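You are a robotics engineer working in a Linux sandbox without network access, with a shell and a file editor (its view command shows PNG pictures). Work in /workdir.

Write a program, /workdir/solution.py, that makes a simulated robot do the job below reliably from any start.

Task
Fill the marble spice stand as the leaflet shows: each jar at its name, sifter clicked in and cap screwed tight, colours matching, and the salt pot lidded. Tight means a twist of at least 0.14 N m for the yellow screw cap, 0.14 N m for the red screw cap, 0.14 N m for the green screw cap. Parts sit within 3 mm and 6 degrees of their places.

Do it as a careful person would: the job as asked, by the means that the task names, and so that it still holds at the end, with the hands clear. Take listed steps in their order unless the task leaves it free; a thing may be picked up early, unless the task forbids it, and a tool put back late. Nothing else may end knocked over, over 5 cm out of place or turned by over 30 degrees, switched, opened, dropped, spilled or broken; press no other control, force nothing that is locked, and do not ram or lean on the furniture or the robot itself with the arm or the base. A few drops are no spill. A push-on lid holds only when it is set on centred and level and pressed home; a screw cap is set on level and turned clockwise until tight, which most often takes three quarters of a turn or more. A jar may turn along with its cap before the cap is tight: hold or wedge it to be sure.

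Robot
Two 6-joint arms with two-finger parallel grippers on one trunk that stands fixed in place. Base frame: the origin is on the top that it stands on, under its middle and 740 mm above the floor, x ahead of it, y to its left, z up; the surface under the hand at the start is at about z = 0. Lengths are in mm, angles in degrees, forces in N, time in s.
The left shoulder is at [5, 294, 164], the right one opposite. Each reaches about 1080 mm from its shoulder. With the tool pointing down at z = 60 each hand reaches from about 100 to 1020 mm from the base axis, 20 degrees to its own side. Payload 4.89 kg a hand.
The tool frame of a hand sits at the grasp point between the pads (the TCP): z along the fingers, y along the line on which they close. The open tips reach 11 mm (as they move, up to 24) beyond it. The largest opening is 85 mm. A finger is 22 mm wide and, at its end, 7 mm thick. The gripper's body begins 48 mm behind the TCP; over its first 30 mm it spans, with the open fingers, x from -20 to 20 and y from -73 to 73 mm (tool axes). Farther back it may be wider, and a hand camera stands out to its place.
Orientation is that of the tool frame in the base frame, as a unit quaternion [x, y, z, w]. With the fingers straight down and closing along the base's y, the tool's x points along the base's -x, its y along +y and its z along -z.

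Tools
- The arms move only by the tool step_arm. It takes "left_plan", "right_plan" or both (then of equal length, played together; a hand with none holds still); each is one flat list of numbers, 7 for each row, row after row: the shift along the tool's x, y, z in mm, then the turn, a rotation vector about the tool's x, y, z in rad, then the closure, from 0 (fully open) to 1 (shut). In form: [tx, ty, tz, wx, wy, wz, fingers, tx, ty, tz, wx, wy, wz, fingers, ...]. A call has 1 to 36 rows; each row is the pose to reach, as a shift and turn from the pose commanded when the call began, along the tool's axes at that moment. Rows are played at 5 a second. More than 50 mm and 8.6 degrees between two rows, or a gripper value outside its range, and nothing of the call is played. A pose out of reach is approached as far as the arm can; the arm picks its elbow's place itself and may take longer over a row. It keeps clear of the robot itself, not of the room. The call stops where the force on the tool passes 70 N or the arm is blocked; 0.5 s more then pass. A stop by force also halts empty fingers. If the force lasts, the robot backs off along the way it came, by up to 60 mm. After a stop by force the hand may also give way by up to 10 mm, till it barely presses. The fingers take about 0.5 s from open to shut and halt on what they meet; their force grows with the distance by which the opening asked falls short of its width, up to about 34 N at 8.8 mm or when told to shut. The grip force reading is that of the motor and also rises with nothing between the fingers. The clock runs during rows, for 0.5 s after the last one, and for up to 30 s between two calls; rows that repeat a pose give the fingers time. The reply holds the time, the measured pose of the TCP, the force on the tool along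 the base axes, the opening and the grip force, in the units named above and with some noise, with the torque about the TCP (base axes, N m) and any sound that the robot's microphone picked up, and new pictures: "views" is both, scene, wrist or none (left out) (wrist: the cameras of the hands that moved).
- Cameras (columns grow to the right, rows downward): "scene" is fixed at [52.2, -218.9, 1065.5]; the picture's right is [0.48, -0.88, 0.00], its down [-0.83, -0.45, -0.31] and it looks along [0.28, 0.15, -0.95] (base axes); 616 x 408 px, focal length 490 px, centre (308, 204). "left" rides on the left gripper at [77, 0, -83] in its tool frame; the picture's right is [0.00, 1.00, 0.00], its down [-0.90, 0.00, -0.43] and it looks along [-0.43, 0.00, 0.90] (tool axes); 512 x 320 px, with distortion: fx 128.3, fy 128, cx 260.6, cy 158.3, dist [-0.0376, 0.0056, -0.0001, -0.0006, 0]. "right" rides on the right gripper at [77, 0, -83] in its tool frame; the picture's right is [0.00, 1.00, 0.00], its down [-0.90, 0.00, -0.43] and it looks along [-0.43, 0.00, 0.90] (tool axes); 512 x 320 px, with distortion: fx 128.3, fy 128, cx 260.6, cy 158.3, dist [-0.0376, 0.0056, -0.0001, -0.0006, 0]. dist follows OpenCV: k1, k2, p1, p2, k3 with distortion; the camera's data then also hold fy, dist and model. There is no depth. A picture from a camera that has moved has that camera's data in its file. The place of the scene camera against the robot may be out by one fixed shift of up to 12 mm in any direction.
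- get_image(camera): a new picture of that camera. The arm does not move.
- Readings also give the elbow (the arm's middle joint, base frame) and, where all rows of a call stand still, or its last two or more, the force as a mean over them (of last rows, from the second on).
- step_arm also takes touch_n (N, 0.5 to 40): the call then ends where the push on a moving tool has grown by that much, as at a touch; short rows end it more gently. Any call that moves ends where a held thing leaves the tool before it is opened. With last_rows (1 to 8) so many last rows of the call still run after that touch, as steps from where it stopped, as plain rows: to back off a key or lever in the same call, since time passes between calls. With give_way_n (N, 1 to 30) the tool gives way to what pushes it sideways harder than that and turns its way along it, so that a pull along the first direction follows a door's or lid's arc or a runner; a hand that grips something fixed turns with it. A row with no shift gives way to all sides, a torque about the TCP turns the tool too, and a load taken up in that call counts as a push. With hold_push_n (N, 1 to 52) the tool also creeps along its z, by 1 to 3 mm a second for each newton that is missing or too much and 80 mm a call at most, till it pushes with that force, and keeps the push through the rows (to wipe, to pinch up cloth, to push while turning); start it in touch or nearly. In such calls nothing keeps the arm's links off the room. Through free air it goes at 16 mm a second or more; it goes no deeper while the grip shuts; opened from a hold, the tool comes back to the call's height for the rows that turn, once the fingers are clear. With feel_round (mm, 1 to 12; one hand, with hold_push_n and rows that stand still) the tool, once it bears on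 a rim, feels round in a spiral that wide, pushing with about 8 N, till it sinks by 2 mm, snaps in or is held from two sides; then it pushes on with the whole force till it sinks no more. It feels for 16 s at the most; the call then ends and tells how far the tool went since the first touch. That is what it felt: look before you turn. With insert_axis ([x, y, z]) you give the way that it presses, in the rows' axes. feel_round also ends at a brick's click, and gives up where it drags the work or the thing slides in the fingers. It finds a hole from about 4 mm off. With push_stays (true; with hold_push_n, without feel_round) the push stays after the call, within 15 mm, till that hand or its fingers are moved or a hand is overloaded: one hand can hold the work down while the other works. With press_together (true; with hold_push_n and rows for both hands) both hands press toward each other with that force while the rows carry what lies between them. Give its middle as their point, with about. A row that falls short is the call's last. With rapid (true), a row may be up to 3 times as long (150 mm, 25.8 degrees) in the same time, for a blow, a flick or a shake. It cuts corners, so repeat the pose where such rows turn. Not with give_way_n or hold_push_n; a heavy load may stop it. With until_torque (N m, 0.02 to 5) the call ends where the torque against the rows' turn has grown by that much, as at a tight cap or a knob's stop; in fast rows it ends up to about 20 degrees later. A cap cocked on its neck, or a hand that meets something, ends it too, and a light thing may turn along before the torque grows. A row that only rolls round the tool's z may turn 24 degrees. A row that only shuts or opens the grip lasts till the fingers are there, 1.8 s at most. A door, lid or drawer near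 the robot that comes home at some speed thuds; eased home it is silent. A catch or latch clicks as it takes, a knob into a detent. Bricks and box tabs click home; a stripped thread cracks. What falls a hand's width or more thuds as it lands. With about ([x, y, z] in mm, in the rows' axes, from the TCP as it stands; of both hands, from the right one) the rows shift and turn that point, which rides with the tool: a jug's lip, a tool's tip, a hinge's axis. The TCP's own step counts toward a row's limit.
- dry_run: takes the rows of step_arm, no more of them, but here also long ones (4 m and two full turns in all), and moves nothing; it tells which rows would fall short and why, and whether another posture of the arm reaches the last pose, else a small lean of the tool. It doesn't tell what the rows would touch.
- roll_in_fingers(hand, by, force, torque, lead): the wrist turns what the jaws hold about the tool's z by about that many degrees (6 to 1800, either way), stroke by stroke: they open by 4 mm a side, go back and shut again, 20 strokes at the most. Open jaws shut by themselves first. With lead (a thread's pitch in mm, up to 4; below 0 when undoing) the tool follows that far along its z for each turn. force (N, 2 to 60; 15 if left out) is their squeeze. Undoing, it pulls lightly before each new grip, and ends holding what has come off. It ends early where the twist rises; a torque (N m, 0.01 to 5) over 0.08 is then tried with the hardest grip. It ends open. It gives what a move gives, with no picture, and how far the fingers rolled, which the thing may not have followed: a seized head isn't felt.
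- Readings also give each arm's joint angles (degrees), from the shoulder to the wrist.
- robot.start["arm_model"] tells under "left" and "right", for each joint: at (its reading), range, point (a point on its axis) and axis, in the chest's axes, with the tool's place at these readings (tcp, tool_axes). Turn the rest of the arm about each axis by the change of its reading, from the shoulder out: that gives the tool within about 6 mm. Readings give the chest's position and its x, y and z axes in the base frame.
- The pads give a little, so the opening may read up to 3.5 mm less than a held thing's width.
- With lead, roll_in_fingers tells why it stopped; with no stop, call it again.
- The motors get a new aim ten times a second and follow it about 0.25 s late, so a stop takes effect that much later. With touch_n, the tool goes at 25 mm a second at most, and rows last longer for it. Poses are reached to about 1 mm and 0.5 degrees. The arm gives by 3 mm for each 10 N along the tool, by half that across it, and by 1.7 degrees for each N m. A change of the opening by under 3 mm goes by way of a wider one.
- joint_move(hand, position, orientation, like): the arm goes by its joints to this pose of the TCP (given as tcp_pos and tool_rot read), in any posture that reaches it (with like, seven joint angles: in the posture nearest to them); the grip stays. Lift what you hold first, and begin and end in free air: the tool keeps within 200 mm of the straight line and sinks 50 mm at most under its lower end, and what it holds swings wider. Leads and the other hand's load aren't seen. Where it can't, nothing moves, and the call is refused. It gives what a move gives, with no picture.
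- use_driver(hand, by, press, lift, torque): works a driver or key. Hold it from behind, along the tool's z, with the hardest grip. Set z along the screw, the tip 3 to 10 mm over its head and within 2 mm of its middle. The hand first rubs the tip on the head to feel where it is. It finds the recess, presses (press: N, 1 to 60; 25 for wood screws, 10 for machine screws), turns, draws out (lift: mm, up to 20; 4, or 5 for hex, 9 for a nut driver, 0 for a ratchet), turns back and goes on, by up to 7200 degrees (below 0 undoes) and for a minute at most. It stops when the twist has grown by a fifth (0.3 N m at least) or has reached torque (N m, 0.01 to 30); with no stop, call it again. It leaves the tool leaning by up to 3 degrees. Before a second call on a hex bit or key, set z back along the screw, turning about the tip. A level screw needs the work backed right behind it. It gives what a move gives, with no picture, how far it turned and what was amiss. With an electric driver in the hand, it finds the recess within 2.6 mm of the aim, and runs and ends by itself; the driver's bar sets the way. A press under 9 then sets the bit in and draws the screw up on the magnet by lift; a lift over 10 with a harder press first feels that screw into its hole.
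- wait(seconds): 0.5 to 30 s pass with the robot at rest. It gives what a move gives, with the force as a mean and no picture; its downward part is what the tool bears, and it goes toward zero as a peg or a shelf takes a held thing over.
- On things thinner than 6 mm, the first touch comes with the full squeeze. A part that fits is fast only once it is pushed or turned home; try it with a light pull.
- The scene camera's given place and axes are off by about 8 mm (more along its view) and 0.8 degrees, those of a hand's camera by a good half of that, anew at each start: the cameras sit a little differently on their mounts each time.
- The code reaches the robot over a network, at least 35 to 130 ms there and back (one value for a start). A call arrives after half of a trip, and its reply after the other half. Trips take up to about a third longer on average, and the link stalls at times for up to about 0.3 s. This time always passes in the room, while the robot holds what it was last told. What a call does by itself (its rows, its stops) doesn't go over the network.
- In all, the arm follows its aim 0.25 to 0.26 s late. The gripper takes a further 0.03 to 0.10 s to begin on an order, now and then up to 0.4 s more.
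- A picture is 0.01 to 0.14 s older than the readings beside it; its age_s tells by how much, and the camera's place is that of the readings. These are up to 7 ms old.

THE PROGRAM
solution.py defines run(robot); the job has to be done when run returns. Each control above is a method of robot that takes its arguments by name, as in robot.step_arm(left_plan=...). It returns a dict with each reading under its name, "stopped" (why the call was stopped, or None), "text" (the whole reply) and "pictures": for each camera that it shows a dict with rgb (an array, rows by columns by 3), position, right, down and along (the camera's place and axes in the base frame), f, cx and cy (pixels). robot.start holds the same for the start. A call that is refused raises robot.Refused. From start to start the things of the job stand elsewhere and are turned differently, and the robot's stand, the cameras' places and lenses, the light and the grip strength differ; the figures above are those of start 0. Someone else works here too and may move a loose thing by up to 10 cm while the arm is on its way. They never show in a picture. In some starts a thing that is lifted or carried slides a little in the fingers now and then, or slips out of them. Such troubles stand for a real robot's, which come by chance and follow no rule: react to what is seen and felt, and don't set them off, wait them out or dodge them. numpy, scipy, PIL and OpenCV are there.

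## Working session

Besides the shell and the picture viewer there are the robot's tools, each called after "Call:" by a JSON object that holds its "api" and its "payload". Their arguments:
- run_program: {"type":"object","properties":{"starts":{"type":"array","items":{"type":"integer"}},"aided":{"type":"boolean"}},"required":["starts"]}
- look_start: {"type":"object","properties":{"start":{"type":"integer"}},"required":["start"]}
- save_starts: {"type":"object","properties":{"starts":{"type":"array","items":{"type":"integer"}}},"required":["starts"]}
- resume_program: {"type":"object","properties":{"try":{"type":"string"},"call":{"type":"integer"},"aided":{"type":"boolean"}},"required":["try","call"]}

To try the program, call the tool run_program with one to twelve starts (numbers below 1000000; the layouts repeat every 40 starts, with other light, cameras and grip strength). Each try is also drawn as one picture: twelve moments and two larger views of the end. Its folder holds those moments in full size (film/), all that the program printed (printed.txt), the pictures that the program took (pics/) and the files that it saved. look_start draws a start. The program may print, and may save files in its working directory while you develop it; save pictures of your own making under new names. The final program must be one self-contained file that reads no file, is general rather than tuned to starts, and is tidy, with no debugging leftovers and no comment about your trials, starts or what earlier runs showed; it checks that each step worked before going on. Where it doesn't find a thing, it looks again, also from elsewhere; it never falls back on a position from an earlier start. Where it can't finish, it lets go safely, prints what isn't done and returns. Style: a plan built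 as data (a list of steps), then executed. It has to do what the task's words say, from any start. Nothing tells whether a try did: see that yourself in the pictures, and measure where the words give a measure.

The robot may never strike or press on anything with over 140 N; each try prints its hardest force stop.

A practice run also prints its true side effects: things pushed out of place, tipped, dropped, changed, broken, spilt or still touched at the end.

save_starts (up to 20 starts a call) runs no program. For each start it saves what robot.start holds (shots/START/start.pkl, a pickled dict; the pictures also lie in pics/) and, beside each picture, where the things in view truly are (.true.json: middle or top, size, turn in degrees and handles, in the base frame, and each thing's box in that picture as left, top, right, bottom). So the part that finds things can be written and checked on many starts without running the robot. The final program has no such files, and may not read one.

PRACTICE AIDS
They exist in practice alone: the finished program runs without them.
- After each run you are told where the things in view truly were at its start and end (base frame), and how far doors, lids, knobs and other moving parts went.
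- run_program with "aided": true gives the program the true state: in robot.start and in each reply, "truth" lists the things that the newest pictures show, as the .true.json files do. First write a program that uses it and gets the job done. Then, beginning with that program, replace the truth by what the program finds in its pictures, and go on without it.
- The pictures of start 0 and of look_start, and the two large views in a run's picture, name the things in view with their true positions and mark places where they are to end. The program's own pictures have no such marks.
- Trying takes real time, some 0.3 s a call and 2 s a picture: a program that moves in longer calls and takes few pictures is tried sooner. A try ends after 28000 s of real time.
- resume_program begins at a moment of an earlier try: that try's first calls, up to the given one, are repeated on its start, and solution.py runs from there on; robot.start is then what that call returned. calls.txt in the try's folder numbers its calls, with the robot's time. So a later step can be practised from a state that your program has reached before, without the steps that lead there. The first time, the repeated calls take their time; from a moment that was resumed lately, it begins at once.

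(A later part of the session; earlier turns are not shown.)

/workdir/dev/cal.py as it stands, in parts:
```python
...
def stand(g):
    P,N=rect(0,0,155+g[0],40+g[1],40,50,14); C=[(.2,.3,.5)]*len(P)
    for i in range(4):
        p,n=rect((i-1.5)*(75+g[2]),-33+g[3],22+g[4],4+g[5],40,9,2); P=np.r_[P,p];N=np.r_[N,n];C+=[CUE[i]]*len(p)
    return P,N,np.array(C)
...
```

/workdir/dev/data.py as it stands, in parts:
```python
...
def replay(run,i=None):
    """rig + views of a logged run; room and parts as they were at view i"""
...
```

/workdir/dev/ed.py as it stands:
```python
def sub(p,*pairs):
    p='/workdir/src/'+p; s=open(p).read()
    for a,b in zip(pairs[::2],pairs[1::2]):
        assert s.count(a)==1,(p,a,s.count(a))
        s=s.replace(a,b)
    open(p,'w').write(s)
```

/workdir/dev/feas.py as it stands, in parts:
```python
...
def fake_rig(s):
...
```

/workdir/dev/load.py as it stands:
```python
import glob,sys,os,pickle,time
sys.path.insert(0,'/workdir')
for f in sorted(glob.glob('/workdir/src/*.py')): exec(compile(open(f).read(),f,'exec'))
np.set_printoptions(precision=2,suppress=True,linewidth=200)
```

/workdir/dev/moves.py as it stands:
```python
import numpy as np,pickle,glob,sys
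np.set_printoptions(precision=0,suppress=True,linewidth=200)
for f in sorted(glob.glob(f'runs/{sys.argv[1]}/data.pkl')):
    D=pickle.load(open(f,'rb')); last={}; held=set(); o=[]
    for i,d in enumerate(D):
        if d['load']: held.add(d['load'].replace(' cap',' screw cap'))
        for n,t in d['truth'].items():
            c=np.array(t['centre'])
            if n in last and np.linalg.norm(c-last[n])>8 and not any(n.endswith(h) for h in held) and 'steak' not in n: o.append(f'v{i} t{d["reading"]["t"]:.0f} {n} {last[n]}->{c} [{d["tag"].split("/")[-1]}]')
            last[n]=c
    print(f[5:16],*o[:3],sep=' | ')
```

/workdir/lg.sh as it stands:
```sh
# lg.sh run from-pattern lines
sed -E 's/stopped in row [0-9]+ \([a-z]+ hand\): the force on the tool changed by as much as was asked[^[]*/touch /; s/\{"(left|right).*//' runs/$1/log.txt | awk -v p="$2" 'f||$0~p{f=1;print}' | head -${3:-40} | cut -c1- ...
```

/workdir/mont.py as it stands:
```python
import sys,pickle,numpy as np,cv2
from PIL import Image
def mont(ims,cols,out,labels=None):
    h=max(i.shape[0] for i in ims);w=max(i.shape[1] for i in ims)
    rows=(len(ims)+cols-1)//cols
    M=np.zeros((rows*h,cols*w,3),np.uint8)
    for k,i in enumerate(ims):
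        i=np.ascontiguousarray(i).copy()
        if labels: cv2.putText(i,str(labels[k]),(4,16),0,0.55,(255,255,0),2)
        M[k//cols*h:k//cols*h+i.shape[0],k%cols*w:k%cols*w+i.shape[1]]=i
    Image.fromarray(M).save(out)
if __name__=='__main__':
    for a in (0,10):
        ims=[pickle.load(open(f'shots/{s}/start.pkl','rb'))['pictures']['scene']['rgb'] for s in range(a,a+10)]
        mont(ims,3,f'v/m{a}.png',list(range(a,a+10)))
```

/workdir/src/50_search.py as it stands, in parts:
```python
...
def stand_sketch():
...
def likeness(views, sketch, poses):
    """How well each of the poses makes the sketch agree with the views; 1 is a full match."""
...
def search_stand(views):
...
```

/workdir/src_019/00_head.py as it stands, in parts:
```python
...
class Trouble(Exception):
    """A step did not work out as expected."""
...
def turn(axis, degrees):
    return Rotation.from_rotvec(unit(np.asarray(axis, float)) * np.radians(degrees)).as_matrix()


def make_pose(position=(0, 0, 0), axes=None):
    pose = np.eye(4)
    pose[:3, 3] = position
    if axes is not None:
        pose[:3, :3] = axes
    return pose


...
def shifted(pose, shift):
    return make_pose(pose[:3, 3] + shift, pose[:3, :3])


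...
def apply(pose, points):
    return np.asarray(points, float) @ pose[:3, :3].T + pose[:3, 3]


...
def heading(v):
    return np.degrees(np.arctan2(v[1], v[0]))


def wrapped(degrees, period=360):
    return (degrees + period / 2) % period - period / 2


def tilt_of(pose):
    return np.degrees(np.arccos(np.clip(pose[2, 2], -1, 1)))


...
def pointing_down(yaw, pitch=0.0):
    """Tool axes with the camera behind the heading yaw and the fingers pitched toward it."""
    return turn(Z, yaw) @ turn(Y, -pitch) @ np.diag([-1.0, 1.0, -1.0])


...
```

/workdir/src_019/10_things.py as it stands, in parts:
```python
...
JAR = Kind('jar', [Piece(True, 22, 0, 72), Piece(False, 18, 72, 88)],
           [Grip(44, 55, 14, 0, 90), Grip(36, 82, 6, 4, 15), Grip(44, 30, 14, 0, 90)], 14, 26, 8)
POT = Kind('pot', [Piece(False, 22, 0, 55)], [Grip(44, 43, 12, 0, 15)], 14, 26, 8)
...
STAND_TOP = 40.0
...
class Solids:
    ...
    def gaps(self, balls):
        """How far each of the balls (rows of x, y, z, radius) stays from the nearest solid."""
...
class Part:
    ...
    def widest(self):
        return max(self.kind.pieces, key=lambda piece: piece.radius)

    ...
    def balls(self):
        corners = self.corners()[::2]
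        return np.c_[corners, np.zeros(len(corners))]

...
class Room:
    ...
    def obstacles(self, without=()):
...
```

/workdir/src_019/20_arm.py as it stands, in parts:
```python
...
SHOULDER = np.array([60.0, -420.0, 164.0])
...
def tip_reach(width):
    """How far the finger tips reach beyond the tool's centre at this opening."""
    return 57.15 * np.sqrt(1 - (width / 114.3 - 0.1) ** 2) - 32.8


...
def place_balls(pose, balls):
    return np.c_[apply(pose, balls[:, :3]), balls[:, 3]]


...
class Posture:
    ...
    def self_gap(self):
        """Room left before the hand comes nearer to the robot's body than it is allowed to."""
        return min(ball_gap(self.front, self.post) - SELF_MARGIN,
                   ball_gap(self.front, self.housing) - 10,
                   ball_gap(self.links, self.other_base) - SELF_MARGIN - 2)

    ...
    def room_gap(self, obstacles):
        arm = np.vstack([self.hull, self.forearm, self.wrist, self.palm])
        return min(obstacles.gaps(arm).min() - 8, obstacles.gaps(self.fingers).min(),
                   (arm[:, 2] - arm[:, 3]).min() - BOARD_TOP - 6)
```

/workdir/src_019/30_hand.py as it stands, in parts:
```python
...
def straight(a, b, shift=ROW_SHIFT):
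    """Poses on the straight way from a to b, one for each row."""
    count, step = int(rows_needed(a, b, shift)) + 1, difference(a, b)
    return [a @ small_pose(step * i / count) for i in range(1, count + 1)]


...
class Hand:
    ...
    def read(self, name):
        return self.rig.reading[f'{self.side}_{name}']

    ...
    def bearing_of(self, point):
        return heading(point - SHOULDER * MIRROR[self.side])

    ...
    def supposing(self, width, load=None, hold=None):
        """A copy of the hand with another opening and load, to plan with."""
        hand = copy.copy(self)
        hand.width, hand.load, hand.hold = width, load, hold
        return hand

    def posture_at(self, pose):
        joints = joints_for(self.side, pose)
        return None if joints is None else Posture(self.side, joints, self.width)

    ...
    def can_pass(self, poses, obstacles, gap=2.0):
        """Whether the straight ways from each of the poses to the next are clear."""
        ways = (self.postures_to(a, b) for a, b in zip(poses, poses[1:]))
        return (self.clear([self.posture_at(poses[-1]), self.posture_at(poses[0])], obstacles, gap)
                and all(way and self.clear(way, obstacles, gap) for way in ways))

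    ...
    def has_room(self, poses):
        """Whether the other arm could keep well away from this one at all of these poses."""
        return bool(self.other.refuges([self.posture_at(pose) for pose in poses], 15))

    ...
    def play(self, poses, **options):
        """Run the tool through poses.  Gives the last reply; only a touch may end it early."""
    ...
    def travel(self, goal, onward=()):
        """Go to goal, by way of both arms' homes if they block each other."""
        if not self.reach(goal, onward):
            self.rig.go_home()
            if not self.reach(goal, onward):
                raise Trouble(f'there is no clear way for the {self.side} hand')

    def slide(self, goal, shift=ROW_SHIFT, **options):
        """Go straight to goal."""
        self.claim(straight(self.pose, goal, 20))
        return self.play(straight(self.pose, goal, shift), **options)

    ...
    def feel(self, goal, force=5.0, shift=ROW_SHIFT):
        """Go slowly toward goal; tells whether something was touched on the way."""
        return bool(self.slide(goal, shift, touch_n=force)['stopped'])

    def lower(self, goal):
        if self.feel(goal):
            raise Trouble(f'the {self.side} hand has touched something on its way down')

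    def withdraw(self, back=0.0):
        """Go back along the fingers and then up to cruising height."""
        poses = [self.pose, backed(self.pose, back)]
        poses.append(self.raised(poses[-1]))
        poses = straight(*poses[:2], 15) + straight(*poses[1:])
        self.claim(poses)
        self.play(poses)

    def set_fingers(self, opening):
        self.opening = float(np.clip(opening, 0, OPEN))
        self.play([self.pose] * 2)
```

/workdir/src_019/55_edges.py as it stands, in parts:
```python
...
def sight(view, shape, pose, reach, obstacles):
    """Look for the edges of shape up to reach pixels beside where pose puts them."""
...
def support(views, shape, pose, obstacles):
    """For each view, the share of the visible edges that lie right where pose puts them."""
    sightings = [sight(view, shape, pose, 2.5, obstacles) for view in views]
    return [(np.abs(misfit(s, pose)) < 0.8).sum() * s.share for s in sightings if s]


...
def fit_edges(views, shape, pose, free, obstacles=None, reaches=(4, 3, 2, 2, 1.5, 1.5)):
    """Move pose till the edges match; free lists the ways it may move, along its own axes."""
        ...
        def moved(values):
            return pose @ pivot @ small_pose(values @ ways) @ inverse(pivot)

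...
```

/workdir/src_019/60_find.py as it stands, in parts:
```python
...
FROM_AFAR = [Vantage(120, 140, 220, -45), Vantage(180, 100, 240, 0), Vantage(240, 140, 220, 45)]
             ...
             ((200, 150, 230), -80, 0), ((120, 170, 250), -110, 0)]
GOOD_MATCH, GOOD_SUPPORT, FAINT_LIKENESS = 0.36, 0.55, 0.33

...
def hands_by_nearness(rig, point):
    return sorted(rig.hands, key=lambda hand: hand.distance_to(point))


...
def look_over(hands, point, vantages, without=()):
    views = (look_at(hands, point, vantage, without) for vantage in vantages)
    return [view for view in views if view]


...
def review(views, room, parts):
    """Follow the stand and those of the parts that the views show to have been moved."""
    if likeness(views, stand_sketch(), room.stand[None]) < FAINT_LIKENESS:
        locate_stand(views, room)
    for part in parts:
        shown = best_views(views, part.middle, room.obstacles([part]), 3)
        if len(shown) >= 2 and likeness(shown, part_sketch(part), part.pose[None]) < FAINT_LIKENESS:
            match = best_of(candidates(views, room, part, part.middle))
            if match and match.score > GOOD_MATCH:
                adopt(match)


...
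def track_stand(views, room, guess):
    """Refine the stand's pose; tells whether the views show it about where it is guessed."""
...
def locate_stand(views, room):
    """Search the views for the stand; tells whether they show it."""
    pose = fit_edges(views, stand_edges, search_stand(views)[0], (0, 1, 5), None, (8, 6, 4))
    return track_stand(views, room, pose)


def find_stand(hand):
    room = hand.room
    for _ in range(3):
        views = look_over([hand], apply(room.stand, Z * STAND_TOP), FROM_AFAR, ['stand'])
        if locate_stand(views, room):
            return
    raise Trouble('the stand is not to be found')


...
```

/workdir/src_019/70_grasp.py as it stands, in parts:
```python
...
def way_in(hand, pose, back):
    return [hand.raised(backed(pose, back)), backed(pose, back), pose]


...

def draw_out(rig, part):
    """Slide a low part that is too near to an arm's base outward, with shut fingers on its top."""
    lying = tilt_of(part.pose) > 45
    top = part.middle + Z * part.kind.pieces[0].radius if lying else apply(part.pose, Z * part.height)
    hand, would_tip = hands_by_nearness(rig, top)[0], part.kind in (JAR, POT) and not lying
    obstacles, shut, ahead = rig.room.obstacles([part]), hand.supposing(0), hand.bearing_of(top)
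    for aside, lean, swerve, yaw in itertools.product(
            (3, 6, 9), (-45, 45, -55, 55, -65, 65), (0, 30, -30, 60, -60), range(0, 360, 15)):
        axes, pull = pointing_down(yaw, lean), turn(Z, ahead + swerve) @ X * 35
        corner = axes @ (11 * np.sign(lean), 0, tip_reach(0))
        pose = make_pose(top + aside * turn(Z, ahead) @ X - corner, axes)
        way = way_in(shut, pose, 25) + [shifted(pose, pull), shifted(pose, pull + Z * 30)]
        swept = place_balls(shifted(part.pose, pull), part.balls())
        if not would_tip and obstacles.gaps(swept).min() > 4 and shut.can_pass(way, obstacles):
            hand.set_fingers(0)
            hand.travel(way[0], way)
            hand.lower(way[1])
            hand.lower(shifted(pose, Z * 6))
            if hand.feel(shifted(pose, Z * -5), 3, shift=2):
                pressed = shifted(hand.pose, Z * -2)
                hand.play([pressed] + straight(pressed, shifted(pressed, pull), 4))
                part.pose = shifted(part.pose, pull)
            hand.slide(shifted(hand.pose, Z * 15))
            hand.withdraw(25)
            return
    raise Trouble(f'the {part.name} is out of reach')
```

```bash
cd /workdir; sh lg.sh 023_start29 '=== yellow sifter' 90 230
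```

```text
 289.5 #145 attempt =========== yellow sifter
 297.8 #151   track_stand v48 True stand err [117.3 111.5] -90.0
 297.8 #151   locate_stand v48 True stand err [117.3 111.5] -90.0
 297.8 #151   inspect v48 True [  49.1 -294.1    5. ] flat True err [ 1.1 -0.1  0. ] tilt 0.0/0
 297.8 #151   take right grip 36 open 60 lean 40 tooltilt 40 yaw 92
 309.6 #155     track_part v49 yellow sifter agreed 0.82 moved [-0.2  0.5 -0. ] err [ 0.8  0.4 -0. ] tilt 0.0/0
 318.1 #162   take v49 done w 35.4
 319.9 #163   set_down 
 319.9 #164     check_hold v50 err [-0.3 -0.1 -0. ] tilt 0.0/0 gripz 27.0
 329.6 #167     > r touch_n=5.0 | touch [224.8 -89.9  83.5] F [ 0.4  0.2 -0.5] w 35.1 {'head pan, tilt': [-1.5, 66.6]}
 329.6 #167     TROUBLE in set_down : something stands on the spot that seemed free l [531.5 200.  299.1] F [-0.9 -0.3 -0.2] w 56.0 r [224.8 -89.9  83.5] F [ 0.4  0.2 -0.5] w 35.1
 331.0 #168   set_down 
 331.0 #169     check_hold v51 err [ 0.  -0.1 -0.2] tilt 0.0/0 gripz 27.0
 342.4 #172     > r touch_n=3 | touch [ 351.6 -480.7   27.1] F [ 0.3 -1.1  1.3] w 35.1 {'head pan, tilt': [-1.5, 66.6]}
 343.8 #173     release v51 [ 351.6 -480.7   27.1]
 350.2 #176 attempt =========== yellow sifter
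 356.2 #182   track_stand v54 False stand err [117.3 111.5] -90.0
 356.2 #182   locate_stand v54 False stand err [117.3 111.5] -90.0
 356.2 #182   inspect v54 True [ 341.4 -480.6    5. ] flat True err [0.4 0.4 0. ] tilt 0.0/0
 356.2 #182   take right grip 36 open 60 lean 0 tooltilt 0 yaw -14
 369.6 #186     track_part v55 yellow sifter agreed 0.96 moved [-0.4 -0.1 -0. ] err [ 0.   0.3 -0. ] tilt 0.0/0
 375.7 #191   take v55 done w 36.0
 377.5 #193   check_hold v56 err [-0.6  0.2 -0.2] tilt 0.0/0 gripz 27.8
 381.8 #195   track_stand v57 False stand err [117.3 111.5] -90.0
 381.8 #195   find_stand 
 381.8 #195     track_stand v57 False stand err [117.3 111.5] -90.0
 381.8 #195     locate_stand v57 False stand err [117.3 111.5] -90.0
 381.8 #195     track_stand v57 False stand err [117.3 111.5] -90.0
 381.8 #195     locate_stand v57 False stand err [117.3 111.5] -90.0
 381.8 #195     track_stand v57 False stand err [117.3 111.5] -90.0
 381.8 #195     locate_stand v57 False stand err [117.3 111.5] -90.0
 381.8 #195     TROUBLE in find_stand : the stand is not to be found l [440.6 420.  299.8] F [-0.3 -0.5  0.2] w 56.0 r [413.2   7.8 160. ] F [-0.4  0.2  0.1] w 36.0
 397.8 #196   set_down 
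 397.8 #197     check_hold v58 err [-0.4 -0.5 -0.7] tilt 0.3/0 gripz 27.8
 409.5 #200     > r touch_n=3 | touch [ 400.7 -479.4   27.6] F [-0.1  0.4 -0.1] w 36.0 {'head pan, tilt': [-1.5, 66.6]}
 410.9 #201     release v58 [ 400.7 -479.3   27.6]
 414.6 #203 attempt =========== yellow sifter
 420.6 #209   track_stand v61 False stand err [117.3 111.5] -90.0
 420.6 #209   locate_stand v61 False stand err [117.3 111.5] -90.0
 420.6 #209   inspect v61 True [ 401.2 -478.5    5. ] flat True err [0.2 0.5 0. ] tilt 0.0/0
 420.6 #209   take right grip 36 open 60 lean 0 tooltilt 0 yaw -75
 433.5 #213     track_part v62 yellow sifter agreed 0.90 moved [-0.2  0.4  0. ] err [-0.  1.  0.] tilt 0.0/0
 441.7 #220   take v62 done w 36.0
 443.5 #222   check_hold v63 err [-0.4  0.2  0.2] tilt 0.0/0 gripz 27.4
 448.2 #224   track_stand v64 False stand err [117.3 111.5] -90.0
 448.2 #224   find_stand 
 448.2 #224     track_stand v64 False stand err [117.3 111.5] -90.0
 448.2 #224     locate_stand v64 False stand err [117.3 111.5] -90.0
 448.2 #224     track_stand v64 False stand err [117.3 111.5] -90.0
 448.2 #224     locate_stand v64 False stand err [117.3 111.5] -90.0
 448.2 #224     track_stand v64 False stand err [117.3 111.5] -90.0
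 448.2 #224     locate_stand v64 False stand err [117.3 111.5] -90.0
 448.2 #224     TROUBLE in find_stand : the stand is not to be found l [440.5 420.2 299.8] F [-0.3 -0.4  0.4] w 56.0 r [413.9   9.4 159.8] F [-0.8 -0.4  0. ] w 36.0
 462.8 #225   set_down 
 462.8 #226     check_hold v65 err [ 0.2 -0.6  0.4] tilt 0.5/1 gripz 27.4
 474.4 #229     > r touch_n=3 | touch [ 439.5 -460.7   27.8] F [-0.5  0.1  0.7] w 36.0 {'head pan, tilt': [-1.5, 66.6]}
 475.8 #230     release v65 [ 439.5 -460.7   27.7]
 479.6 #232 attempt =========== red sifter
 486.3 #238   track_stand v68 True stand err [ 0.1 -0.2] 0.3
 486.3 #238   locate_stand v68 True stand err [ 0.1 -0.2] 0.3
 486.3 #238   inspect v68 True [ 244.2 -366.1   13. ] flat True err [ 0.2 -0.1 -0. ] tilt 0.0/0
 486.3 #238   take right grip 36 open 60 lean 15 tooltilt 15 yaw 20
 496.3 #242     track_part v69 red sifter agreed 0.98 moved [-0.4 -0.3 -0. ] err [-0.2 -0.5 -0. ] tilt 0.0/0
 501.6 #246   take v69 done w 35.9
 503.4 #247   set_down 
 503.4 #248     check_hold v70 err [-0.5 -0.5 -0.2] tilt 0.0/1 gripz 28.3
 513.0 #251     > r touch_n=3 | touch [ 340.3 -479.8   28.2] F [-0.3  0.   0.6] w 35.9 {'head pan, tilt': [-1.5, 66.6]}
 514.4 #252     release v70 [ 340.3 -479.8   28.1]
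 522.0 #259   track_stand v73 False stand err [ 0.1 -0.2] 0.3
 522.0 #259   locate_stand v73 False stand err [ 0.1 -0.2] 0.3
 522.0 #259   inspect v73 True [ 339.7 -479.7    5. ] flat True err [-0.3  0.3 -0. ] tilt 0.0/0
 522.0 #259   take right grip 36 open 60 lean 0 tooltilt 0 yaw -45
 535.5 #263     track_part v74 red sifter agreed 1.00 moved [-0.1 -0.2 -0. ] err [-0.4  0.1 -0. ] tilt 0.0/0
 540.8 #267   take v74 done w 35.8
 542.6 #269   check_hold v75 err [ 0.2  0.1 -0.2] tilt 0.0/0 gripz 27.6
 547.6 #271   track_stand v76 True stand err [1.  0.3] 0.4
 547.6 #271   check_hold v76 err [ 0.2  0.6 -0.5] tilt 0.1/0 gripz 27.6
 547.6 #271   track_part v76 paprika jar agreed 0.89 moved [-1.  -0.3  0. ] err [ 0.3 -0.8 -0. ] tilt 0.0/0 dyaw 0.4
 553.6 #275   > r touch_n=7 | touch [292.8 -27.4 125. ] F [ 0.   0.2 -0.2] w 35.2 {'head pan, tilt': [-1.5, 66.6]}
 555.0 #276   release v76 [292.9 -27.4 125. ]
 561.5 #280   > r touch_n=15 | touch heard: snap [293.6 -28.1 129.1] F [0.2 0.3 1. ] w 0.2 {'head pan, tilt': [-1.5, 66.6]}
 562.7 #281   press v76 0.03646796935672114
 562.7 #281 attempt =========== green sifter
 568.6 #287   track_stand v79 True stand err [-0.2 -0.7] 0.0
 568.6 #287   locate_stand v79 True stand err [-0.2 -0.7] 0.0
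 568.6 #287   inspect v79 True [ 223.7 -215.5   13. ] flat True err [ 0.7 -0.5 -0. ] tilt 0.0/0
 568.6 #287   take right grip 36 open 60 lean 0 tooltilt 0 yaw 55
 580.2 #291     track_part v80 green sifter agreed 1.00 moved [-0.  -0.4 -0. ] err [ 0.7 -0.9 -0. ] tilt 0.0/0
 586.5 #296   take v80 done w 35.2
 588.4 #298   check_hold v81 err [-0.3  0.5 -0.8] tilt 0.3/4 gripz 28.0
```

```bash
cd /workdir && sh lg.sh 023_start30 '=== red sifter' 30 230
```

```text
 308.1 #162 attempt =========== red sifter
 316.1 #168   track_stand v48 False stand err [ 0.  -0.1] -0.1
 316.1 #168   locate_stand v48 False stand err [ 0.  -0.1] -0.1
 316.1 #168   inspect v48 True [  62.5 -277.     5. ] flat True err [ 0.5  0.  -0. ] tilt 0.0/0
 316.1 #168   take right grip 36 open 60 lean 30 tooltilt 30 yaw 94
 327.4 #172     track_part v49 red sifter agreed 0.00 moved [0. 0. 0.] err [-11.5  64.   -0. ] tilt 0.0/0
 327.4 #172     TROUBLE in take : the red sifter is not where it was l [437.5 -40.1 151.1] F [-0.2 -0.5 -1.5] w 56.1 r [  61.2 -259.8   50.9] F [-0.4 -0.8  0.6] w 59.9
 337.2 #175 attempt =========== red sifter
 346.2 #181   inspect v52 False [  74.  -341.3    5. ] flat True err [ 0.  -0.3 -0. ] tilt 0.0/0
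 361.1 #188   inspect v55 True [  73.9 -341.4    5. ] flat True err [-0.1 -0.4  0. ] tilt 0.0/0
 361.1 #188   draw_out red sifter
 361.1 #188     TROUBLE in draw_out : the red sifter is out of reach l [ 151.7 -270.3  142. ] F [0.6 0.  0.4] w 56.1 r [ -4.5 -44.1 441.7] F [0.8 0.4 0.4] w 59.9
 379.5 #190 attempt =========== red sifter
 396.5 #197   inspect v58 True [  73.9 -341.3    5. ] flat True err [-0.1 -0.3 -0. ] tilt 0.0/0
 396.5 #197   draw_out red sifter
 396.5 #197     TROUBLE in draw_out : the red sifter is out of reach l [ 151.1 -275.3  142.6] F [ 0.   0.4 -0.5] w 56.1 r [ -5.2 -43.8 438.6] F [-0.3  0.  -0.1] w 59.9
 414.8 #199 attempt =========== yellow sifter
 422.2 #205   inspect v61 True [ 229.2 -297.1   13. ] flat True err [ 0.2 -0.1  0. ] tilt 0.0/0
 422.2 #205   take right grip 36 open 60 lean 15 tooltilt 15 yaw 36
 431.7 #209     track_part v62 yellow sifter agreed 1.00 moved [-0.1  0.2  0. ] err [0.2 0.1 0. ] tilt 0.0/0
 438.5 #214   take v62 done w 35.9
 440.4 #215   set_down 
 440.4 #216     check_hold v63 err [-0.2  0.1 -0.6] tilt 0.1/1 gripz 28.0
 450.6 #219     > r touch_n=3 | touch [ 260.9 -101.2   27.9] F [ 0.4 -1.   0.4] w 35.9 
 452.1 #220     release v63 [ 260.9 -101.2   27.8]
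 460.1 #227   inspect v66 True [ 260.5 -102.     5. ] flat True err [ 0.5 -0.   0. ] tilt 0.0/0
 460.1 #227   take right grip 36 open 60 lean 0 tooltilt 0 yaw 104
 471.3 #231     track_part v67 yellow sifter agreed 0.92 moved [-0.4  0.1 -0. ] err [ 0.1  0.1 -0. ] tilt 0.0/0
 477.7 #236   take v67 done w 35.8
 479.6 #238   check_hold v68 err [-0.4 -0.6  0.3] tilt 0.2/0 gripz 27.7
```

View /workdir/runs/023_start30/film.png

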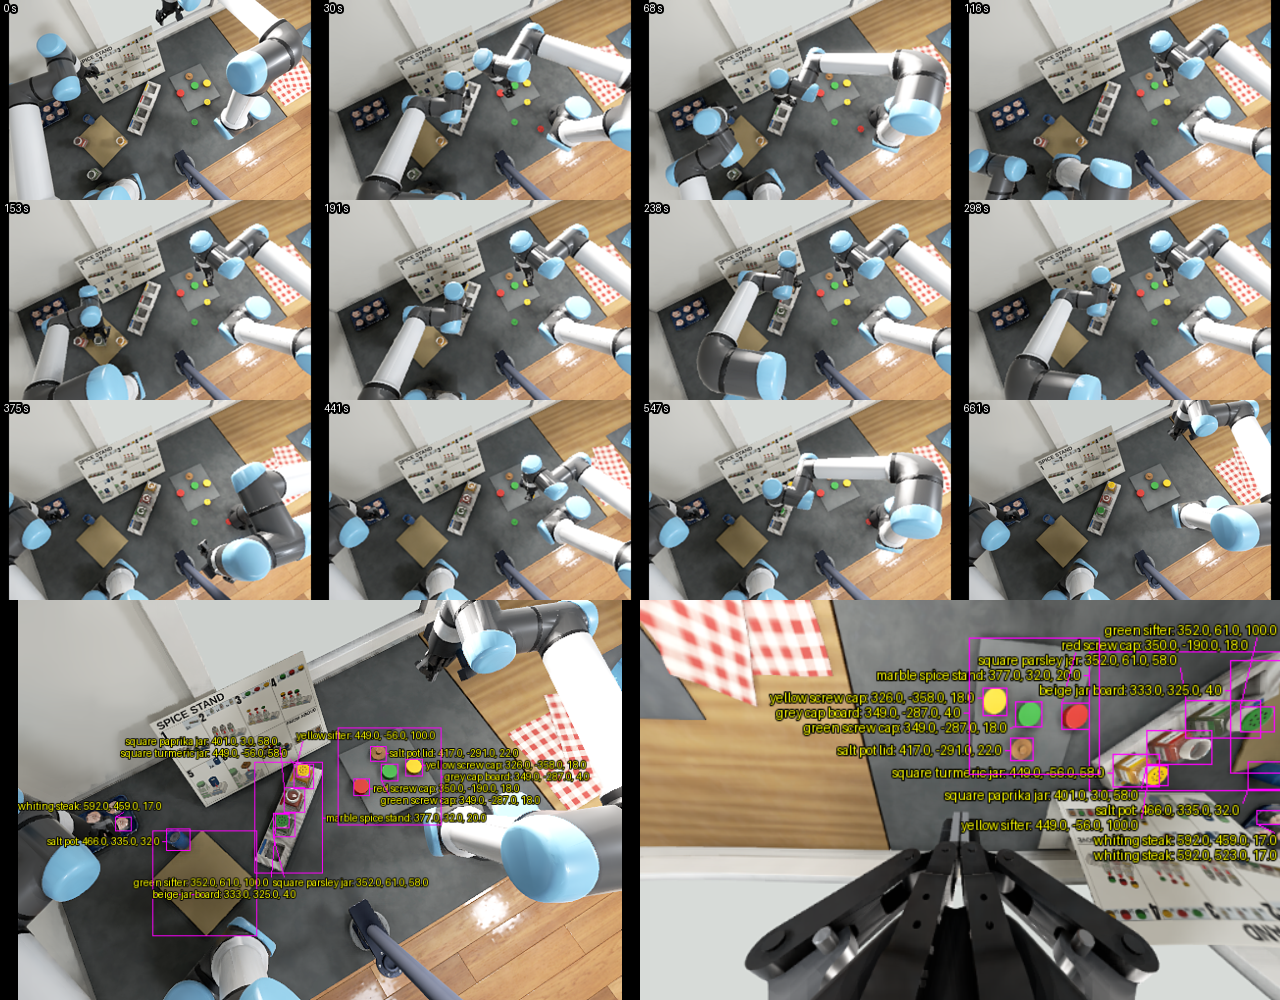

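```bash
cd /workdir && python3 dev/moves.py '023_*' 2>&1 | tail -30; cat dev/near2.py | head -40; cat dev/guard.py | head -50
```

```text
023_start17
023_start18
023_start19
023_start20
023_start23
023_start24 | v77 t549 yellow screw cap [ 225. -235.   18.]->[ 258. -145.   18.] [take]
023_start25 | v112 t992 salt pot lid [ 427. -278.   19.]->[ 456. -276.   14.] [inspect]
023_start27
023_start28
023_start29
023_start30 | v49 t327 red sifter [  62. -277.    5.]->[  74. -341.    5.] [take]
023_start31
exec(open('dev/feas.py').read().split("if __name__")[0])
Hand.feel=lambda s,g,f=5,shift=42: (s.slide(shifted(g,Z*5*(f==3))),f==3)[1]
for n in sys.argv[1].split(','):
  for b in (-60,-20,20,60,100):
    o=[]
    for r in (84,88,94,100,106):
        rig=fake_rig(5); room=rig.room; t0=time.time()
        for q in room.parts.values(): q.pose=None
        p=room.parts[n]; m=MIRROR['right']
        p.pose=make_pose((SHOULDER*[1,1,0]+r*turn(Z,b)@X)*m,turn(Z,25)); p.flat=True
        try: draw_out(rig,p); o.append(f'{r}:{rig.right.distance_to(p.middle):.0f} t{180-tilt_of(rig.right.pose):.0f} {time.time()-t0:.0f}s')
        except Trouble as e: o.append(f'{r}:{e}')
    print(n,b,*o,sep=' | ',flush=True)
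exec(open('dev/data.py').read()); import re,collections
from scipy.optimize import least_squares
D=pickle.load(open('runs/014_start27/dry.pkl','rb'))
print(collections.Counter(re.sub(r'[-\d.]+(, )?','',o['text'].split(';')[0])[:110] for o in D))
S=[]
for o in D:
    m=re.search(r'row (\d+): ([^;]*); short by ([\d.]+) mm and ([\d.]+)',o['text'])
    if not m or int(m[1])<3 or 'joint' in m[2]: continue
    P=o['P']; k=int(m[1])-1; d=unit(P[k-1][:3,3]-P[k][:3,3]); p=shifted(P[k],d*float(m[3]))
    q=joints_for(o['h'],p)
    if q is None: continue
    A=Posture(o['h'],q,85); B=A if o['h']=='right' else Posture('right',o['q'],85)
    S.append((o['h'],A,B,float(m[3]),m[2]))
print(np.percentile([s[3] for s in S],[0,10,50,90,100]))
G=collections.defaultdict(list)
for h,A,B,_,w in S:
    d={}
    for a,ba in dict(w1=A.wrist[:5],w2=A.wrist[5:10],w3=A.wrist[10:],palm=A.palm[:3],nub=A.palm[3:4],cam=A.palm[4:6],knuckle=A.palm[6:],finger=A.fingers,**({'fore':A.forearm} if h=='left' else {})).items():
        for b,bb in dict(base=B.post[:2],sh=B.post[2:7],upper=B.post[7:],**({'hous':B.housing} if h=='left' else {})).items(): d[a,b]=ball_gap(ba,bb)
    k=min(d,key=d.get); G[h,k].append(d[k])
for k in sorted(G): print(k,len(G[k]),np.percentile(G[k],[0,10,50,90,100]))
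def pd(P,a,b):
    d=b-a; s=np.clip((P-a)@d/(d@d),0,1); return np.linalg.norm(P-a-s[:,None]*d,axis=1)
names='fy fz fr ky kz kr pz pr cx cz cr b0 b1 br s0 s1 sr'.split()
v0=np.array([45,-5,12, 56,-53,20, -95,45, 78,-100,16, 0,30,71, 64,184,60.])
def model(v,A,B):
    L=np.array([[0,v[0],v[1]],[0,-v[0],v[1]],[0,v[3],v[4]],[0,-v[3],v[4]],[0,0,v[6]],[v[8],0,v[9]]]); r=v[[2,2,5,5,7,10]]
    P=np.vstack([apply(A.tool,L),A.wrist[:,:3]]); r=np.r_[r,A.wrist[:,3]]; S0=SHOULDER*[1,1,0]
    return np.array([pd(P,S0+Z*v[11],S0+Z*v[12])-v[13]-r,pd(P,S0+Z*v[14],S0+Z*v[15])-v[16]-r,pd(P,B.post[7,:3],B.post[-1,:3])-50-r])-40
R=[s for s in S if s[0]=='right' and ball_gap(np.vstack([s[1].wrist,s[1].palm,s[1].fingers]),s[2].post)<60]
f=lambda v:np.array([model(v,A,B).min() for h,A,B,_,w in R])
r=least_squares(lambda v:np.r_[f(v),(v-v0)*.03],v0,loss='soft_l1',f_scale=1)
print(dict(zip(names,r.x.round(1).tolist()))); F=f(r.x); print(len(F),np.percentile(F,[0,5,25,50,75,95,100]))
G=collections.defaultdict(list)
for h,A,B,_,w in S:
    M=model(r.x,A,B); G[h,w[-9:],tuple(map(int,np.unravel_index(M.argmin(),M.shape)))].append(M.min())
for k in sorted(G): print(k,len(G[k]),np.percentile(G[k],[0,10,50,90,100]))
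```

```bash
cd /workdir && cat > /tmp/s29.py <<'E'
exec(open('dev/data.py').read())
rig,V=replay('023_start29',45); room=rig.room
views=V[45:48]
print([v.tag for v in views])
print('like true',likeness(views,stand_sketch(),room.stand[None]))
p,s=search_stand(views); print(p[:3,3],heading(p[:3,0]),s)
cv2.imwrite('v/a.png',np.hstack([v.rgb for v in views])[...,::-1])
E
python3 /tmp/s29.py; grep -h "locate_stand" runs/0*/log.txt | awk '{print $5}' | sort | uniq -c; grep "locate_stand.*True" runs/0*/log.txt | cut -c1-140
```

```text
['attempt/look_at_seat', 'attempt/set_on/inspect', 'attempt/set_on/inspect']
like true [0.65]
[260.66 -29.21   0.  ] 178.91177043306143 0.7423833691519931
     56 False
      5 True
runs/023_start29/log.txt: 297.8 #151   locate_stand v48 True stand err [117.3 111.5] -90.0
runs/023_start29/log.txt: 486.3 #238   locate_stand v68 True stand err [ 0.1 -0.2] 0.3
runs/023_start29/log.txt: 568.6 #287   locate_stand v79 True stand err [-0.2 -0.7] 0.0
runs/023_start29/log.txt: 754.3 #375   locate_stand v97 True stand err [ 0.1 -1.9] 0.2
runs/023_start29/log.txt: 839.0 #404   locate_stand v103 True stand err [ 0.7 -1.6] 0.1[ WARN:0@3.428] global loadsave.cpp:1063 imwrite_ Unsupported depth image for selected encoder is fallbacked to CV_8U.
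```

```bash
cd /workdir && cat > /tmp/s29.py <<'E'
exec(open('dev/data.py').read())
rig,V=replay('023_start29',46); room=rig.room
views=V[46:49]
print([v.tag for v in views])
print('like true',likeness(views,stand_sketch(),room.stand[None]))
p,s=search_stand(views); print(p[:3,3],heading(p[:3,0]),s)
for sh in (stand_edges,stand_ends): print(support(views,sh,p,room.obstacles(['stand'])), [ (lambda s: s and round(1/s.share))(sight(v,sh,p,2.5,room.obstacles(['stand']))) for v in views])
cv2.imwrite('v/a.png',np.hstack([v.rgb for v in views])[...,::-1].astype(np.uint8))
E
python3 /tmp/s29.py; sh lg.sh 023_start25 '=== salt pot lid' 60 200; for r in 016 017 015; do python3 dev/moves.py "${r}_*"; done 2>&1 | grep '|' | cut -c1-260
```

```text
['attempt/set_on/inspect', 'attempt/set_on/inspect', 'attempt/set_on/inspect']
like true [0.29]
[359.13  81.34   0.  ] 91.78045947334715 0.37267958286141795
[np.float64(0.47619047619047616), np.float64(0.5384615384615385)] [21, 13, None]
[np.float64(0.7142857142857142), np.float64(0.7777777777777777)] [14, 9, None]
 947.9 #465 attempt =========== salt pot lid
 960.5 #472   inspect v110 True [ 427.2 -277.4   18.8] flat False err [ 0.2  0.6 -0.2] tilt 23.1/22
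 960.5 #472   take right grip 18 open 42 lean 15 tooltilt 8 yaw -1
 974.5 #476     track_part v111 salt pot lid agreed 0.97 moved [ 0.9  0.  -2.2] err [ 1.   0.6 -2.3] tilt 23.1/22
 982.2 #482   take v111 done w 17.6
 984.4 #483   > r  | stopped in row 6 (right hand): the held thing left the tool; the commanded pose is now the measured one [ 441.3 -274.4  166.1] F [ 0.2 -0.6 -0.1] w 0.0 
 984.4 #483   TROUBLE in set_on : the salt pot lid has left the fingers l [530.5 200.9 296.1] F [-0.1  0.6  0.4] w 55.7 r [ 441.3 -274.4  166.1] F [ 0.2 -0.6 -0.1] w 0.0
 989.2 #485 attempt =========== salt pot lid
 996.5 #491   inspect v114 True [ 456.1 -275.5   14. ] flat True err [ 0.1  0.5 -0. ] tilt 0.0/0
 996.5 #491   take right grip 18 open 42 lean 0 tooltilt 0 yaw 62
1007.6 #495     track_part v115 salt pot lid agreed 0.91 moved [-0.4  0.1  0. ] err [-0.3  0.6  0. ] tilt 0.0/0
1015.9 #502   take v115 done w 17.5
1017.7 #504   check_hold v116 err [0.5 0.2 0.6] tilt 0.2/0 gripz 41.3
1020.6 #506   track_stand v117 True stand err [-0.3  0.2] 0.2
1020.6 #506   check_hold v117 err [0.2 0.2 0.5] tilt 0.5/0 gripz 41.3
1020.6 #506   track_part v117 salt pot agreed 0.65 moved [ 0.3 -0.1  0. ] err [ 0.5 -0.2 -0.5] tilt 0.0/0
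1029.3 #511   > r touch_n=7 | touch [306.  -82.8 102.4] F [0.2 0.2 0.7] w 17.5 
1030.8 #512   release v117 [305.6 -83.6 102.2]
1040.7 #519   > r touch_n=30 | touch [307.9 -82.9 112.8] F [-0.2  1.3  2.2] w 0.1 
1041.9 #520   press v117 -0.26353203064330444
1043.3 #522   track_stand v118 True stand err [-0.1  0.7] 0.2
1043.3 #522   track_part v118 salt pot lid agreed 0.86 moved [-1.5 -1.   0. ] err [-0.9  0.4 -0. ] tilt 0.0/0
1047.0 #523 END cpu 171 views 119
016_start10 | v78 t756 salt pot [411. 297.  36.]->[414. 321.  36.] [inspect]
016_start2/ | v83 t638 red screw cap [328. -92.  18.]->[ 327. -100.   18.] [look_at_seat] | v83 t638 green screw cap [ 331. -174.   18.]->[ 330. -182.   18.] [look_at_seat] | v83 t638 grey cap board [ 340. -173.    4.]->[ 339. -182.    4.] [look_at_seat]
016_start3/ | v47 t332 red sifter [ 177. -510.    5.]->[ 147. -455.    5.] [take]
016_start6/ | v77 t589 yellow screw cap [ 340. -343.   18.]->[ 407. -354.   18.] [take]
016_start9/ | v85 t831 salt pot [452. 119.  28.]->[468.  81.  28.] [take]
017_start1/ | v85 t669 green screw cap [ 334. -290.   18.]->[ 323. -204.   18.] [take]
017_start11 | v51 t347 red sifter [ 156. -310.   12.]->[ 121. -260.    5.] [take]
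017_start15 | v30 t174 square parsley jar [162. 353.  52.]->[171. 363.  52.] [inspect] | v88 t660 red screw cap [ 323. -206.   18.]->[ 385. -277.   18.] [take]
017_start21 | v41 t277 square parsley jar [154. 254.  22.]->[122. 210.  22.] [take]
017_start22 | v111 t567 red sifter [ 261. -361.   13.]->[ 278. -309.   13.] [take]
017_start26 | v2 t11 square parsley jar [133. 303.  44.]->[156. 323.  44.] [get_bearings] | v28 t173 square parsley jar [157. 319.  44.]->[164. 326.  44.] [inspect] | v33 t218 square parsley jar [164. 326.  44.]->[169. 334.  44.] [inspect]
017_start37 | v26 t156 square paprika jar [507. 332.  22.]->[544. 262.  22.] [take]
```

```bash
cd /workdir && cat > /tmp/n3.py <<'E'
exec(open('dev/feas.py').read().split("if __name__")[0])
rig=fake_rig(5); room=rig.room
for q in room.parts.values(): q.pose=None
ob=room.obstacles()
for b in (-100,-60,-20,20,50,80,110,140):
  for r in (79,):
    top=SHOULDER*[1,1,0]+r*turn(Z,b)@X+Z*10
    for hand in (rig.right,rig.left):
        shut=hand.supposing(0); best=[]
        for aside in (6,9,12,15):
          opts=[]
          for lean,yaw in itertools.product((-35,35,-45,45,-55,55,-65,65,-72,72),range(0,360,15)):
            axes=pointing_down(yaw,lean); corner=axes@(11*np.sign(lean),0,tip_reach(0))
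            pose=make_pose(top+aside*turn(Z,b)@X-corner,axes); P=shut.posture_at(pose)
            if P and P.room_gap(ob)>2 and (hand is rig.left or 1):
                g=P.self_gap()
                if g>-8 and shut.has_room([pose]): opts.append((round(g,1),lean,wrapped(yaw-b)))
          best.append((aside,max(opts,default=None),sum(o[0]>0 for o in opts)))
        print(b,r,hand.side,best,flush=True)
E
python3 /tmp/n3.py 2>&1 | sed 's/np.float64//g'
```

```text
-100 79 right [(6, None, 0), (9, ((-7.3), -65, -5.0), np.int64(0)), (12, ((-4.6), -65, -5.0), np.int64(0)), (15, ((-1.9), -65, -5.0), np.int64(0))]
-100 79 left [(6, None, 0), (9, None, 0), (12, None, 0), (15, None, 0)]
-60 79 right [(6, ((-6.7), -65, 0.0), np.int64(0)), (9, ((-4.0), -65, 0.0), np.int64(0)), (12, ((-1.3), -65, 0.0), np.int64(0)), (15, ((1.5), -65, 0.0), np.int64(1))]
-60 79 left [(6, None, 0), (9, None, 0), (12, None, 0), (15, None, 0)]
-20 79 right [(6, None, 0), (9, ((-7.3), -65, 5.0), np.int64(0)), (12, ((-4.6), -65, 5.0), np.int64(0)), (15, ((-1.9), -65, 5.0), np.int64(0))]
-20 79 left [(6, None, 0), (9, None, 0), (12, None, 0), (15, None, 0)]
20 79 right [(6, None, 0), (9, ((-7.3), -65, -5.0), np.int64(0)), (12, ((-4.6), -65, -5.0), np.int64(0)), (15, ((-1.9), -65, -5.0), np.int64(0))]
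20 79 left [(6, None, 0), (9, None, 0), (12, ((-6.6), -65, -5.0), np.int64(0)), (15, ((-3.9), -65, -5.0), np.int64(0))]
50 79 right [(6, None, 0), (9, ((-7.3), -65, -5.0), np.int64(0)), (12, ((-4.6), -65, -5.0), np.int64(0)), (15, ((-1.9), -65, -5.0), np.int64(0))]
50 79 left [(6, None, 0), (9, None, 0), (12, ((-6.6), -65, -5.0), np.int64(0)), (15, ((-3.9), -65, -5.0), np.int64(0))]
80 79 right [(6, None, 0), (9, ((-7.3), -65, -5.0), np.int64(0)), (12, ((-4.6), -65, -5.0), np.int64(0)), (15, ((-1.9), -65, -5.0), np.int64(0))]
80 79 left [(6, None, 0), (9, None, 0), (12, None, 0), (15, None, 0)]
110 79 right [(6, None, 0), (9, ((-7.3), -65, -5.0), np.int64(0)), (12, ((-4.6), -65, -5.0), np.int64(0)), (15, ((-1.9), -65, -5.0), np.int64(0))]
110 79 left [(6, None, 0), (9, None, 0), (12, None, 0), (15, None, 0)]
140 79 right [(6, None, 0), (9, ((-7.3), -65, -5.0), np.int64(0)), (12, ((-4.6), -65, -5.0), np.int64(0)), (15, ((-1.9), -65, -5.0), np.int64(0))]
140 79 left [(6, None, 0), (9, None, 0), (12, None, 0), (15, None, 0)]
```

```bash
cd /workdir && python3 - <<'E'
exec(open('dev/ed.py').read())
s=open('src/70_grasp.py').read()
i=s.index('def draw_out')
s=s[:i]+'''def draw_out(rig, part):
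    """Slide a low part that is too near to an arm's base outward, with shut fingers on its top."""
    lying = tilt_of(part.pose) > 45
    top = part.middle + Z * part.widest.radius if lying else apply(part.pose, Z * part.height)
    hand, would_tip = hands_by_nearness(rig, top)[0], part.kind in (JAR, POT) and not lying
    obstacles, shut, ahead = rig.room.obstacles([part]), hand.supposing(0), hand.bearing_of(top)
    for (aside, gap), lean, swerve, yaw in itertools.product(
            ((3, 2), (6, 2), (9, 2), (12, -5)), (-45, 45, -55, 55, -65, 65, -70),
            (0, 30, -30, 60, -60), range(0, 360, 15)):
        axes, pull = pointing_down(ahead + yaw, lean), turn(Z, ahead + swerve) @ X * 35
        corner = axes @ (11 * np.sign(lean), 0, tip_reach(0))
        pose = make_pose(top + aside * turn(Z, ahead) @ X - corner, axes)
        way = way_in(shut, pose, 25) + [shifted(pose, pull), shifted(pose, pull + Z * 30)]
        swept = place_balls(shifted(part.pose, pull), part.balls())
        if not would_tip and obstacles.gaps(swept).min() > 4 and shut.can_pass(way, obstacles, gap):
            hand.set_fingers(0)
            hand.travel(way[0], way)
            hand.lower(way[1])
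            hand.lower(shifted(pose, Z * 6))
            if hand.feel(shifted(pose, Z * -5), 3, shift=2):
                pressed = shifted(hand.pose, Z * -2)
                hand.play([pressed] + straight(pressed, shifted(pressed, pull), 4))
                part.pose = shifted(part.pose, pull)
            hand.slide(shifted(hand.pose, Z * 15))
            hand.withdraw(25)
            return
    raise Trouble(f'the {part.name} is out of reach')


'''
open('src/70_grasp.py','w').write(s)
sub('60_find.py','''    """Follow the stand and those of the parts that the views show to have been moved."""
    if likeness(views, stand_sketch(), room.stand[None]) < FAINT_LIKENESS:
        locate_stand(views, room)
''','''    """Follow those of the parts that the views show to have been moved."""
''','''    pose = fit_edges(views, stand_edges, search_stand(views)[0], (0, 1, 5), None, (8, 6, 4))
    return track_stand(views, room, pose)
''','''    pose, alike = search_stand(views)
    pose = fit_edges(views, stand_edges, pose, (0, 1, 5), None, (8, 6, 4))
    return alike > CLEAR_LIKENESS and track_stand(views, room, pose)
''','''        views = look_over([hand], apply(room.stand, Z * STAND_TOP), FROM_AFAR, ['stand'])
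''','''        views = look_over([hand], apply(room.stand, Z * STAND_TOP), FROM_AFAR,
                          ['stand', *room.parts.values()])
''','GOOD_MATCH, GOOD_SUPPORT, FAINT_LIKENESS = 0.36, 0.55, 0.33','GOOD_MATCH, GOOD_SUPPORT, FAINT_LIKENESS, CLEAR_LIKENESS = 0.36, 0.55, 0.33, 0.5')
E
sed -i 's/for r in (84,88,94,100,106)/for r in (79,82,86,94)/' dev/near2.py; python3 dev/near2.py 'red sifter'; cat dev/log.py; sed -n 170,178p runs/023_start30/calls.txt | cut -c1-150
```

```text
red sifter | -60 | 79:114 t70 6s | 82:117 t65 6s | 86:121 t65 5s | 94:129 t55 1s
red sifter | -20 | 79:114 t70 6s | 82:117 t65 6s | 86:121 t65 6s | 94:129 t55 1s
red sifter | 20 | 79:114 t70 7s | 82:117 t65 7s | 86:121 t65 5s | 94:129 t55 1s
red sifter | 60 | 79:114 t70 7s | 82:117 t65 6s | 86:121 t65 5s | 94:129 t55 1s
red sifter | 100 | 79:the red sifter is out of reach | 82:the red sifter is out of reach | 86:121 t55 5s | 94:126 t55 1s


# ---- development hooks: log only, never change what the program does
import pickle, time, traceback, functools
np.set_printoptions(precision=1, suppress=True, linewidth=200)
_N = {'turmeric jar':'square turmeric jar','paprika jar':'square paprika jar','parsley jar':'square parsley jar','yellow cap':'yellow screw cap','red cap':'red screw cap','green cap':'green screw cap'}
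class _G: part=None; rig=None; T={}; D=[]; depth=0; stack=[]; f=None; calls=0; fresh=set()
def _log(*a):
    _G.f.write(f'{_G.rig.reading["t"]:6.1f} #{_G.calls:<4}' + '  '*_G.depth + ' '.join(str(x) for x in a) + '\n'); _G.f.flush()
def _err(part, pose):
    t=_G.T.get(_N.get(part.name,part.name))
    if not t or pose is None: return ''
    m=apply(pose,Z*part.height/2); s=f'err {m-t["centre"]} tilt {tilt_of(pose):.1f}/{t["tilt"]}'
    if part.kind is JAR and t['tilt']<10: s+=f' dyaw {wrapped(heading(pose[:3,0])-t["yaw"],90):.1f}'
    return s+('' if t['name'] in _G.fresh else ' (old)')
def _serr():
    t=_G.T.get('marble spice stand'); s=_G.rig.room.stand
    return f'stand err {s[:2,3]-t["centre"][:2]} {wrapped(heading(s[:3,0])-t["yaw"]):.1f}' if t and s is not None else ''
_call=Rig.call
def _c(self, control, **k):
    _G.rig=self; _G.calls+=1
    r=_call(self, control, **k)
    if r.get('truth'):
        _G.fresh={t['name'] for t in r['truth']}
        for t in r['truth']: _G.T[t['name']]=t
    txt=r.get('text','')
    heard=[l for l in txt.split('\n') if 'heard' in l and 'nothing' not in l]
    opts={a:b for a,b in k.items() if 'plan' not in a and a!='camera'}
    if r.get('stopped') or heard or control not in ('step_arm','get_image') or set(opts)-{'touch_n'}:
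        side=k.get('hand') or ('left' if 'left_plan' in k else 'right')
        st=str(r.get('stopped')); st='touch' if 'changed by as much as was asked' in st else st[:200]
        _log('>',side[0],' '.join(f'{a}={b}' for a,b in opts.items() if a!='hand'),'|',st,*heard,np.array(r[side+'_tcp_pos']),'F',np.array(r[side+'_contact_force']),'w',r[side+'_grip_width'],{a:b for a,b in r.items() if not a.startswith(("left","right","chest","stopped")) and a not in('text','pictures','truth','t','stopped','heard')} or '')
    return r
Rig.call=_c
_vinit=View.__init__
def _v(self, hand):
    _vinit(self, hand); rig=hand.rig; room=rig.room; self.index=len(_G.D)
    pic=dict(rig.reading['pictures'][hand.side]); pic['rgb']=cv2.imencode('.png',np.asarray(pic['rgb']))[1]
    _G.D.append(dict(part=_G.part,tag='/'.join(_G.stack),side=hand.side,reading={k:v for k,v in rig.reading.items() if k not in('pictures','arm_model','text','truth')},pic=pic,truth=dict(_G.T),
        load=hand.load and hand.load.name,hold=hand.hold,grip=hand.grip and tuple(hand.grip),mount=hand.mount.copy(),call=_G.calls,
        room=dict(stand=room.stand,leaflet=room.leaflet,dish=room.dish,boards=dict(room.boards),left_wall=room.left_wall,play=dict(room.play)),parts={n:(p.pose,p.flat,p.fitted) for n,p in room.parts.items()}))
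View.__init__=_v
def _wrap(name, after=None, before=None):
    if name not in globals(): return
    f=globals()[name]
    @functools.wraps(f)
    def g(*a, **k):
        if name=='attempt': _G.part=a[2].name
        if before: _log(name, before(*a, **k)); _G.depth+=1
        _G.stack.append(name); t0=time.process_time()
        try: r=f(*a, **k)
        except Trouble as e:
            if not getattr(e,'seen',0): e.seen=1; _log('TROUBLE in',name,':',e,*[f"{h.side[0]} {h.pose[:3,3]} F {np.array(h.read('contact_force'))} w {h.width}" for h in _G.rig.hands])
            raise
        finally: _G.stack.pop(); _G.depth-=bool(before)
        msg=after and after(r, *a, **k)
        if msg: _log(name, f'v{len(_G.D)-1}', msg)
        return r
    globals()[name]=g
exec(_HOOKS)
_run=run
def run(robot):
    _G.f=open('log.txt','w')
    try: _run(robot)
    except Exception: traceback.print_exc(); _G.f.write(traceback.format_exc())
    finally:
        _log('END cpu',round(time.process_time()),'views',len(_G.D)); pickle.dump(_G.D,open('data.pkl','wb'))
170 322.9 s step_arm
171 327.4 s step_arm
172 327.5 s get_image
173 329.2 s step_arm
174 333.1 s step_arm
175 337.2 s step_arm
176 341.6 s step_arm
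177 341.8 s get_image
178 344.1 s step_arm
```

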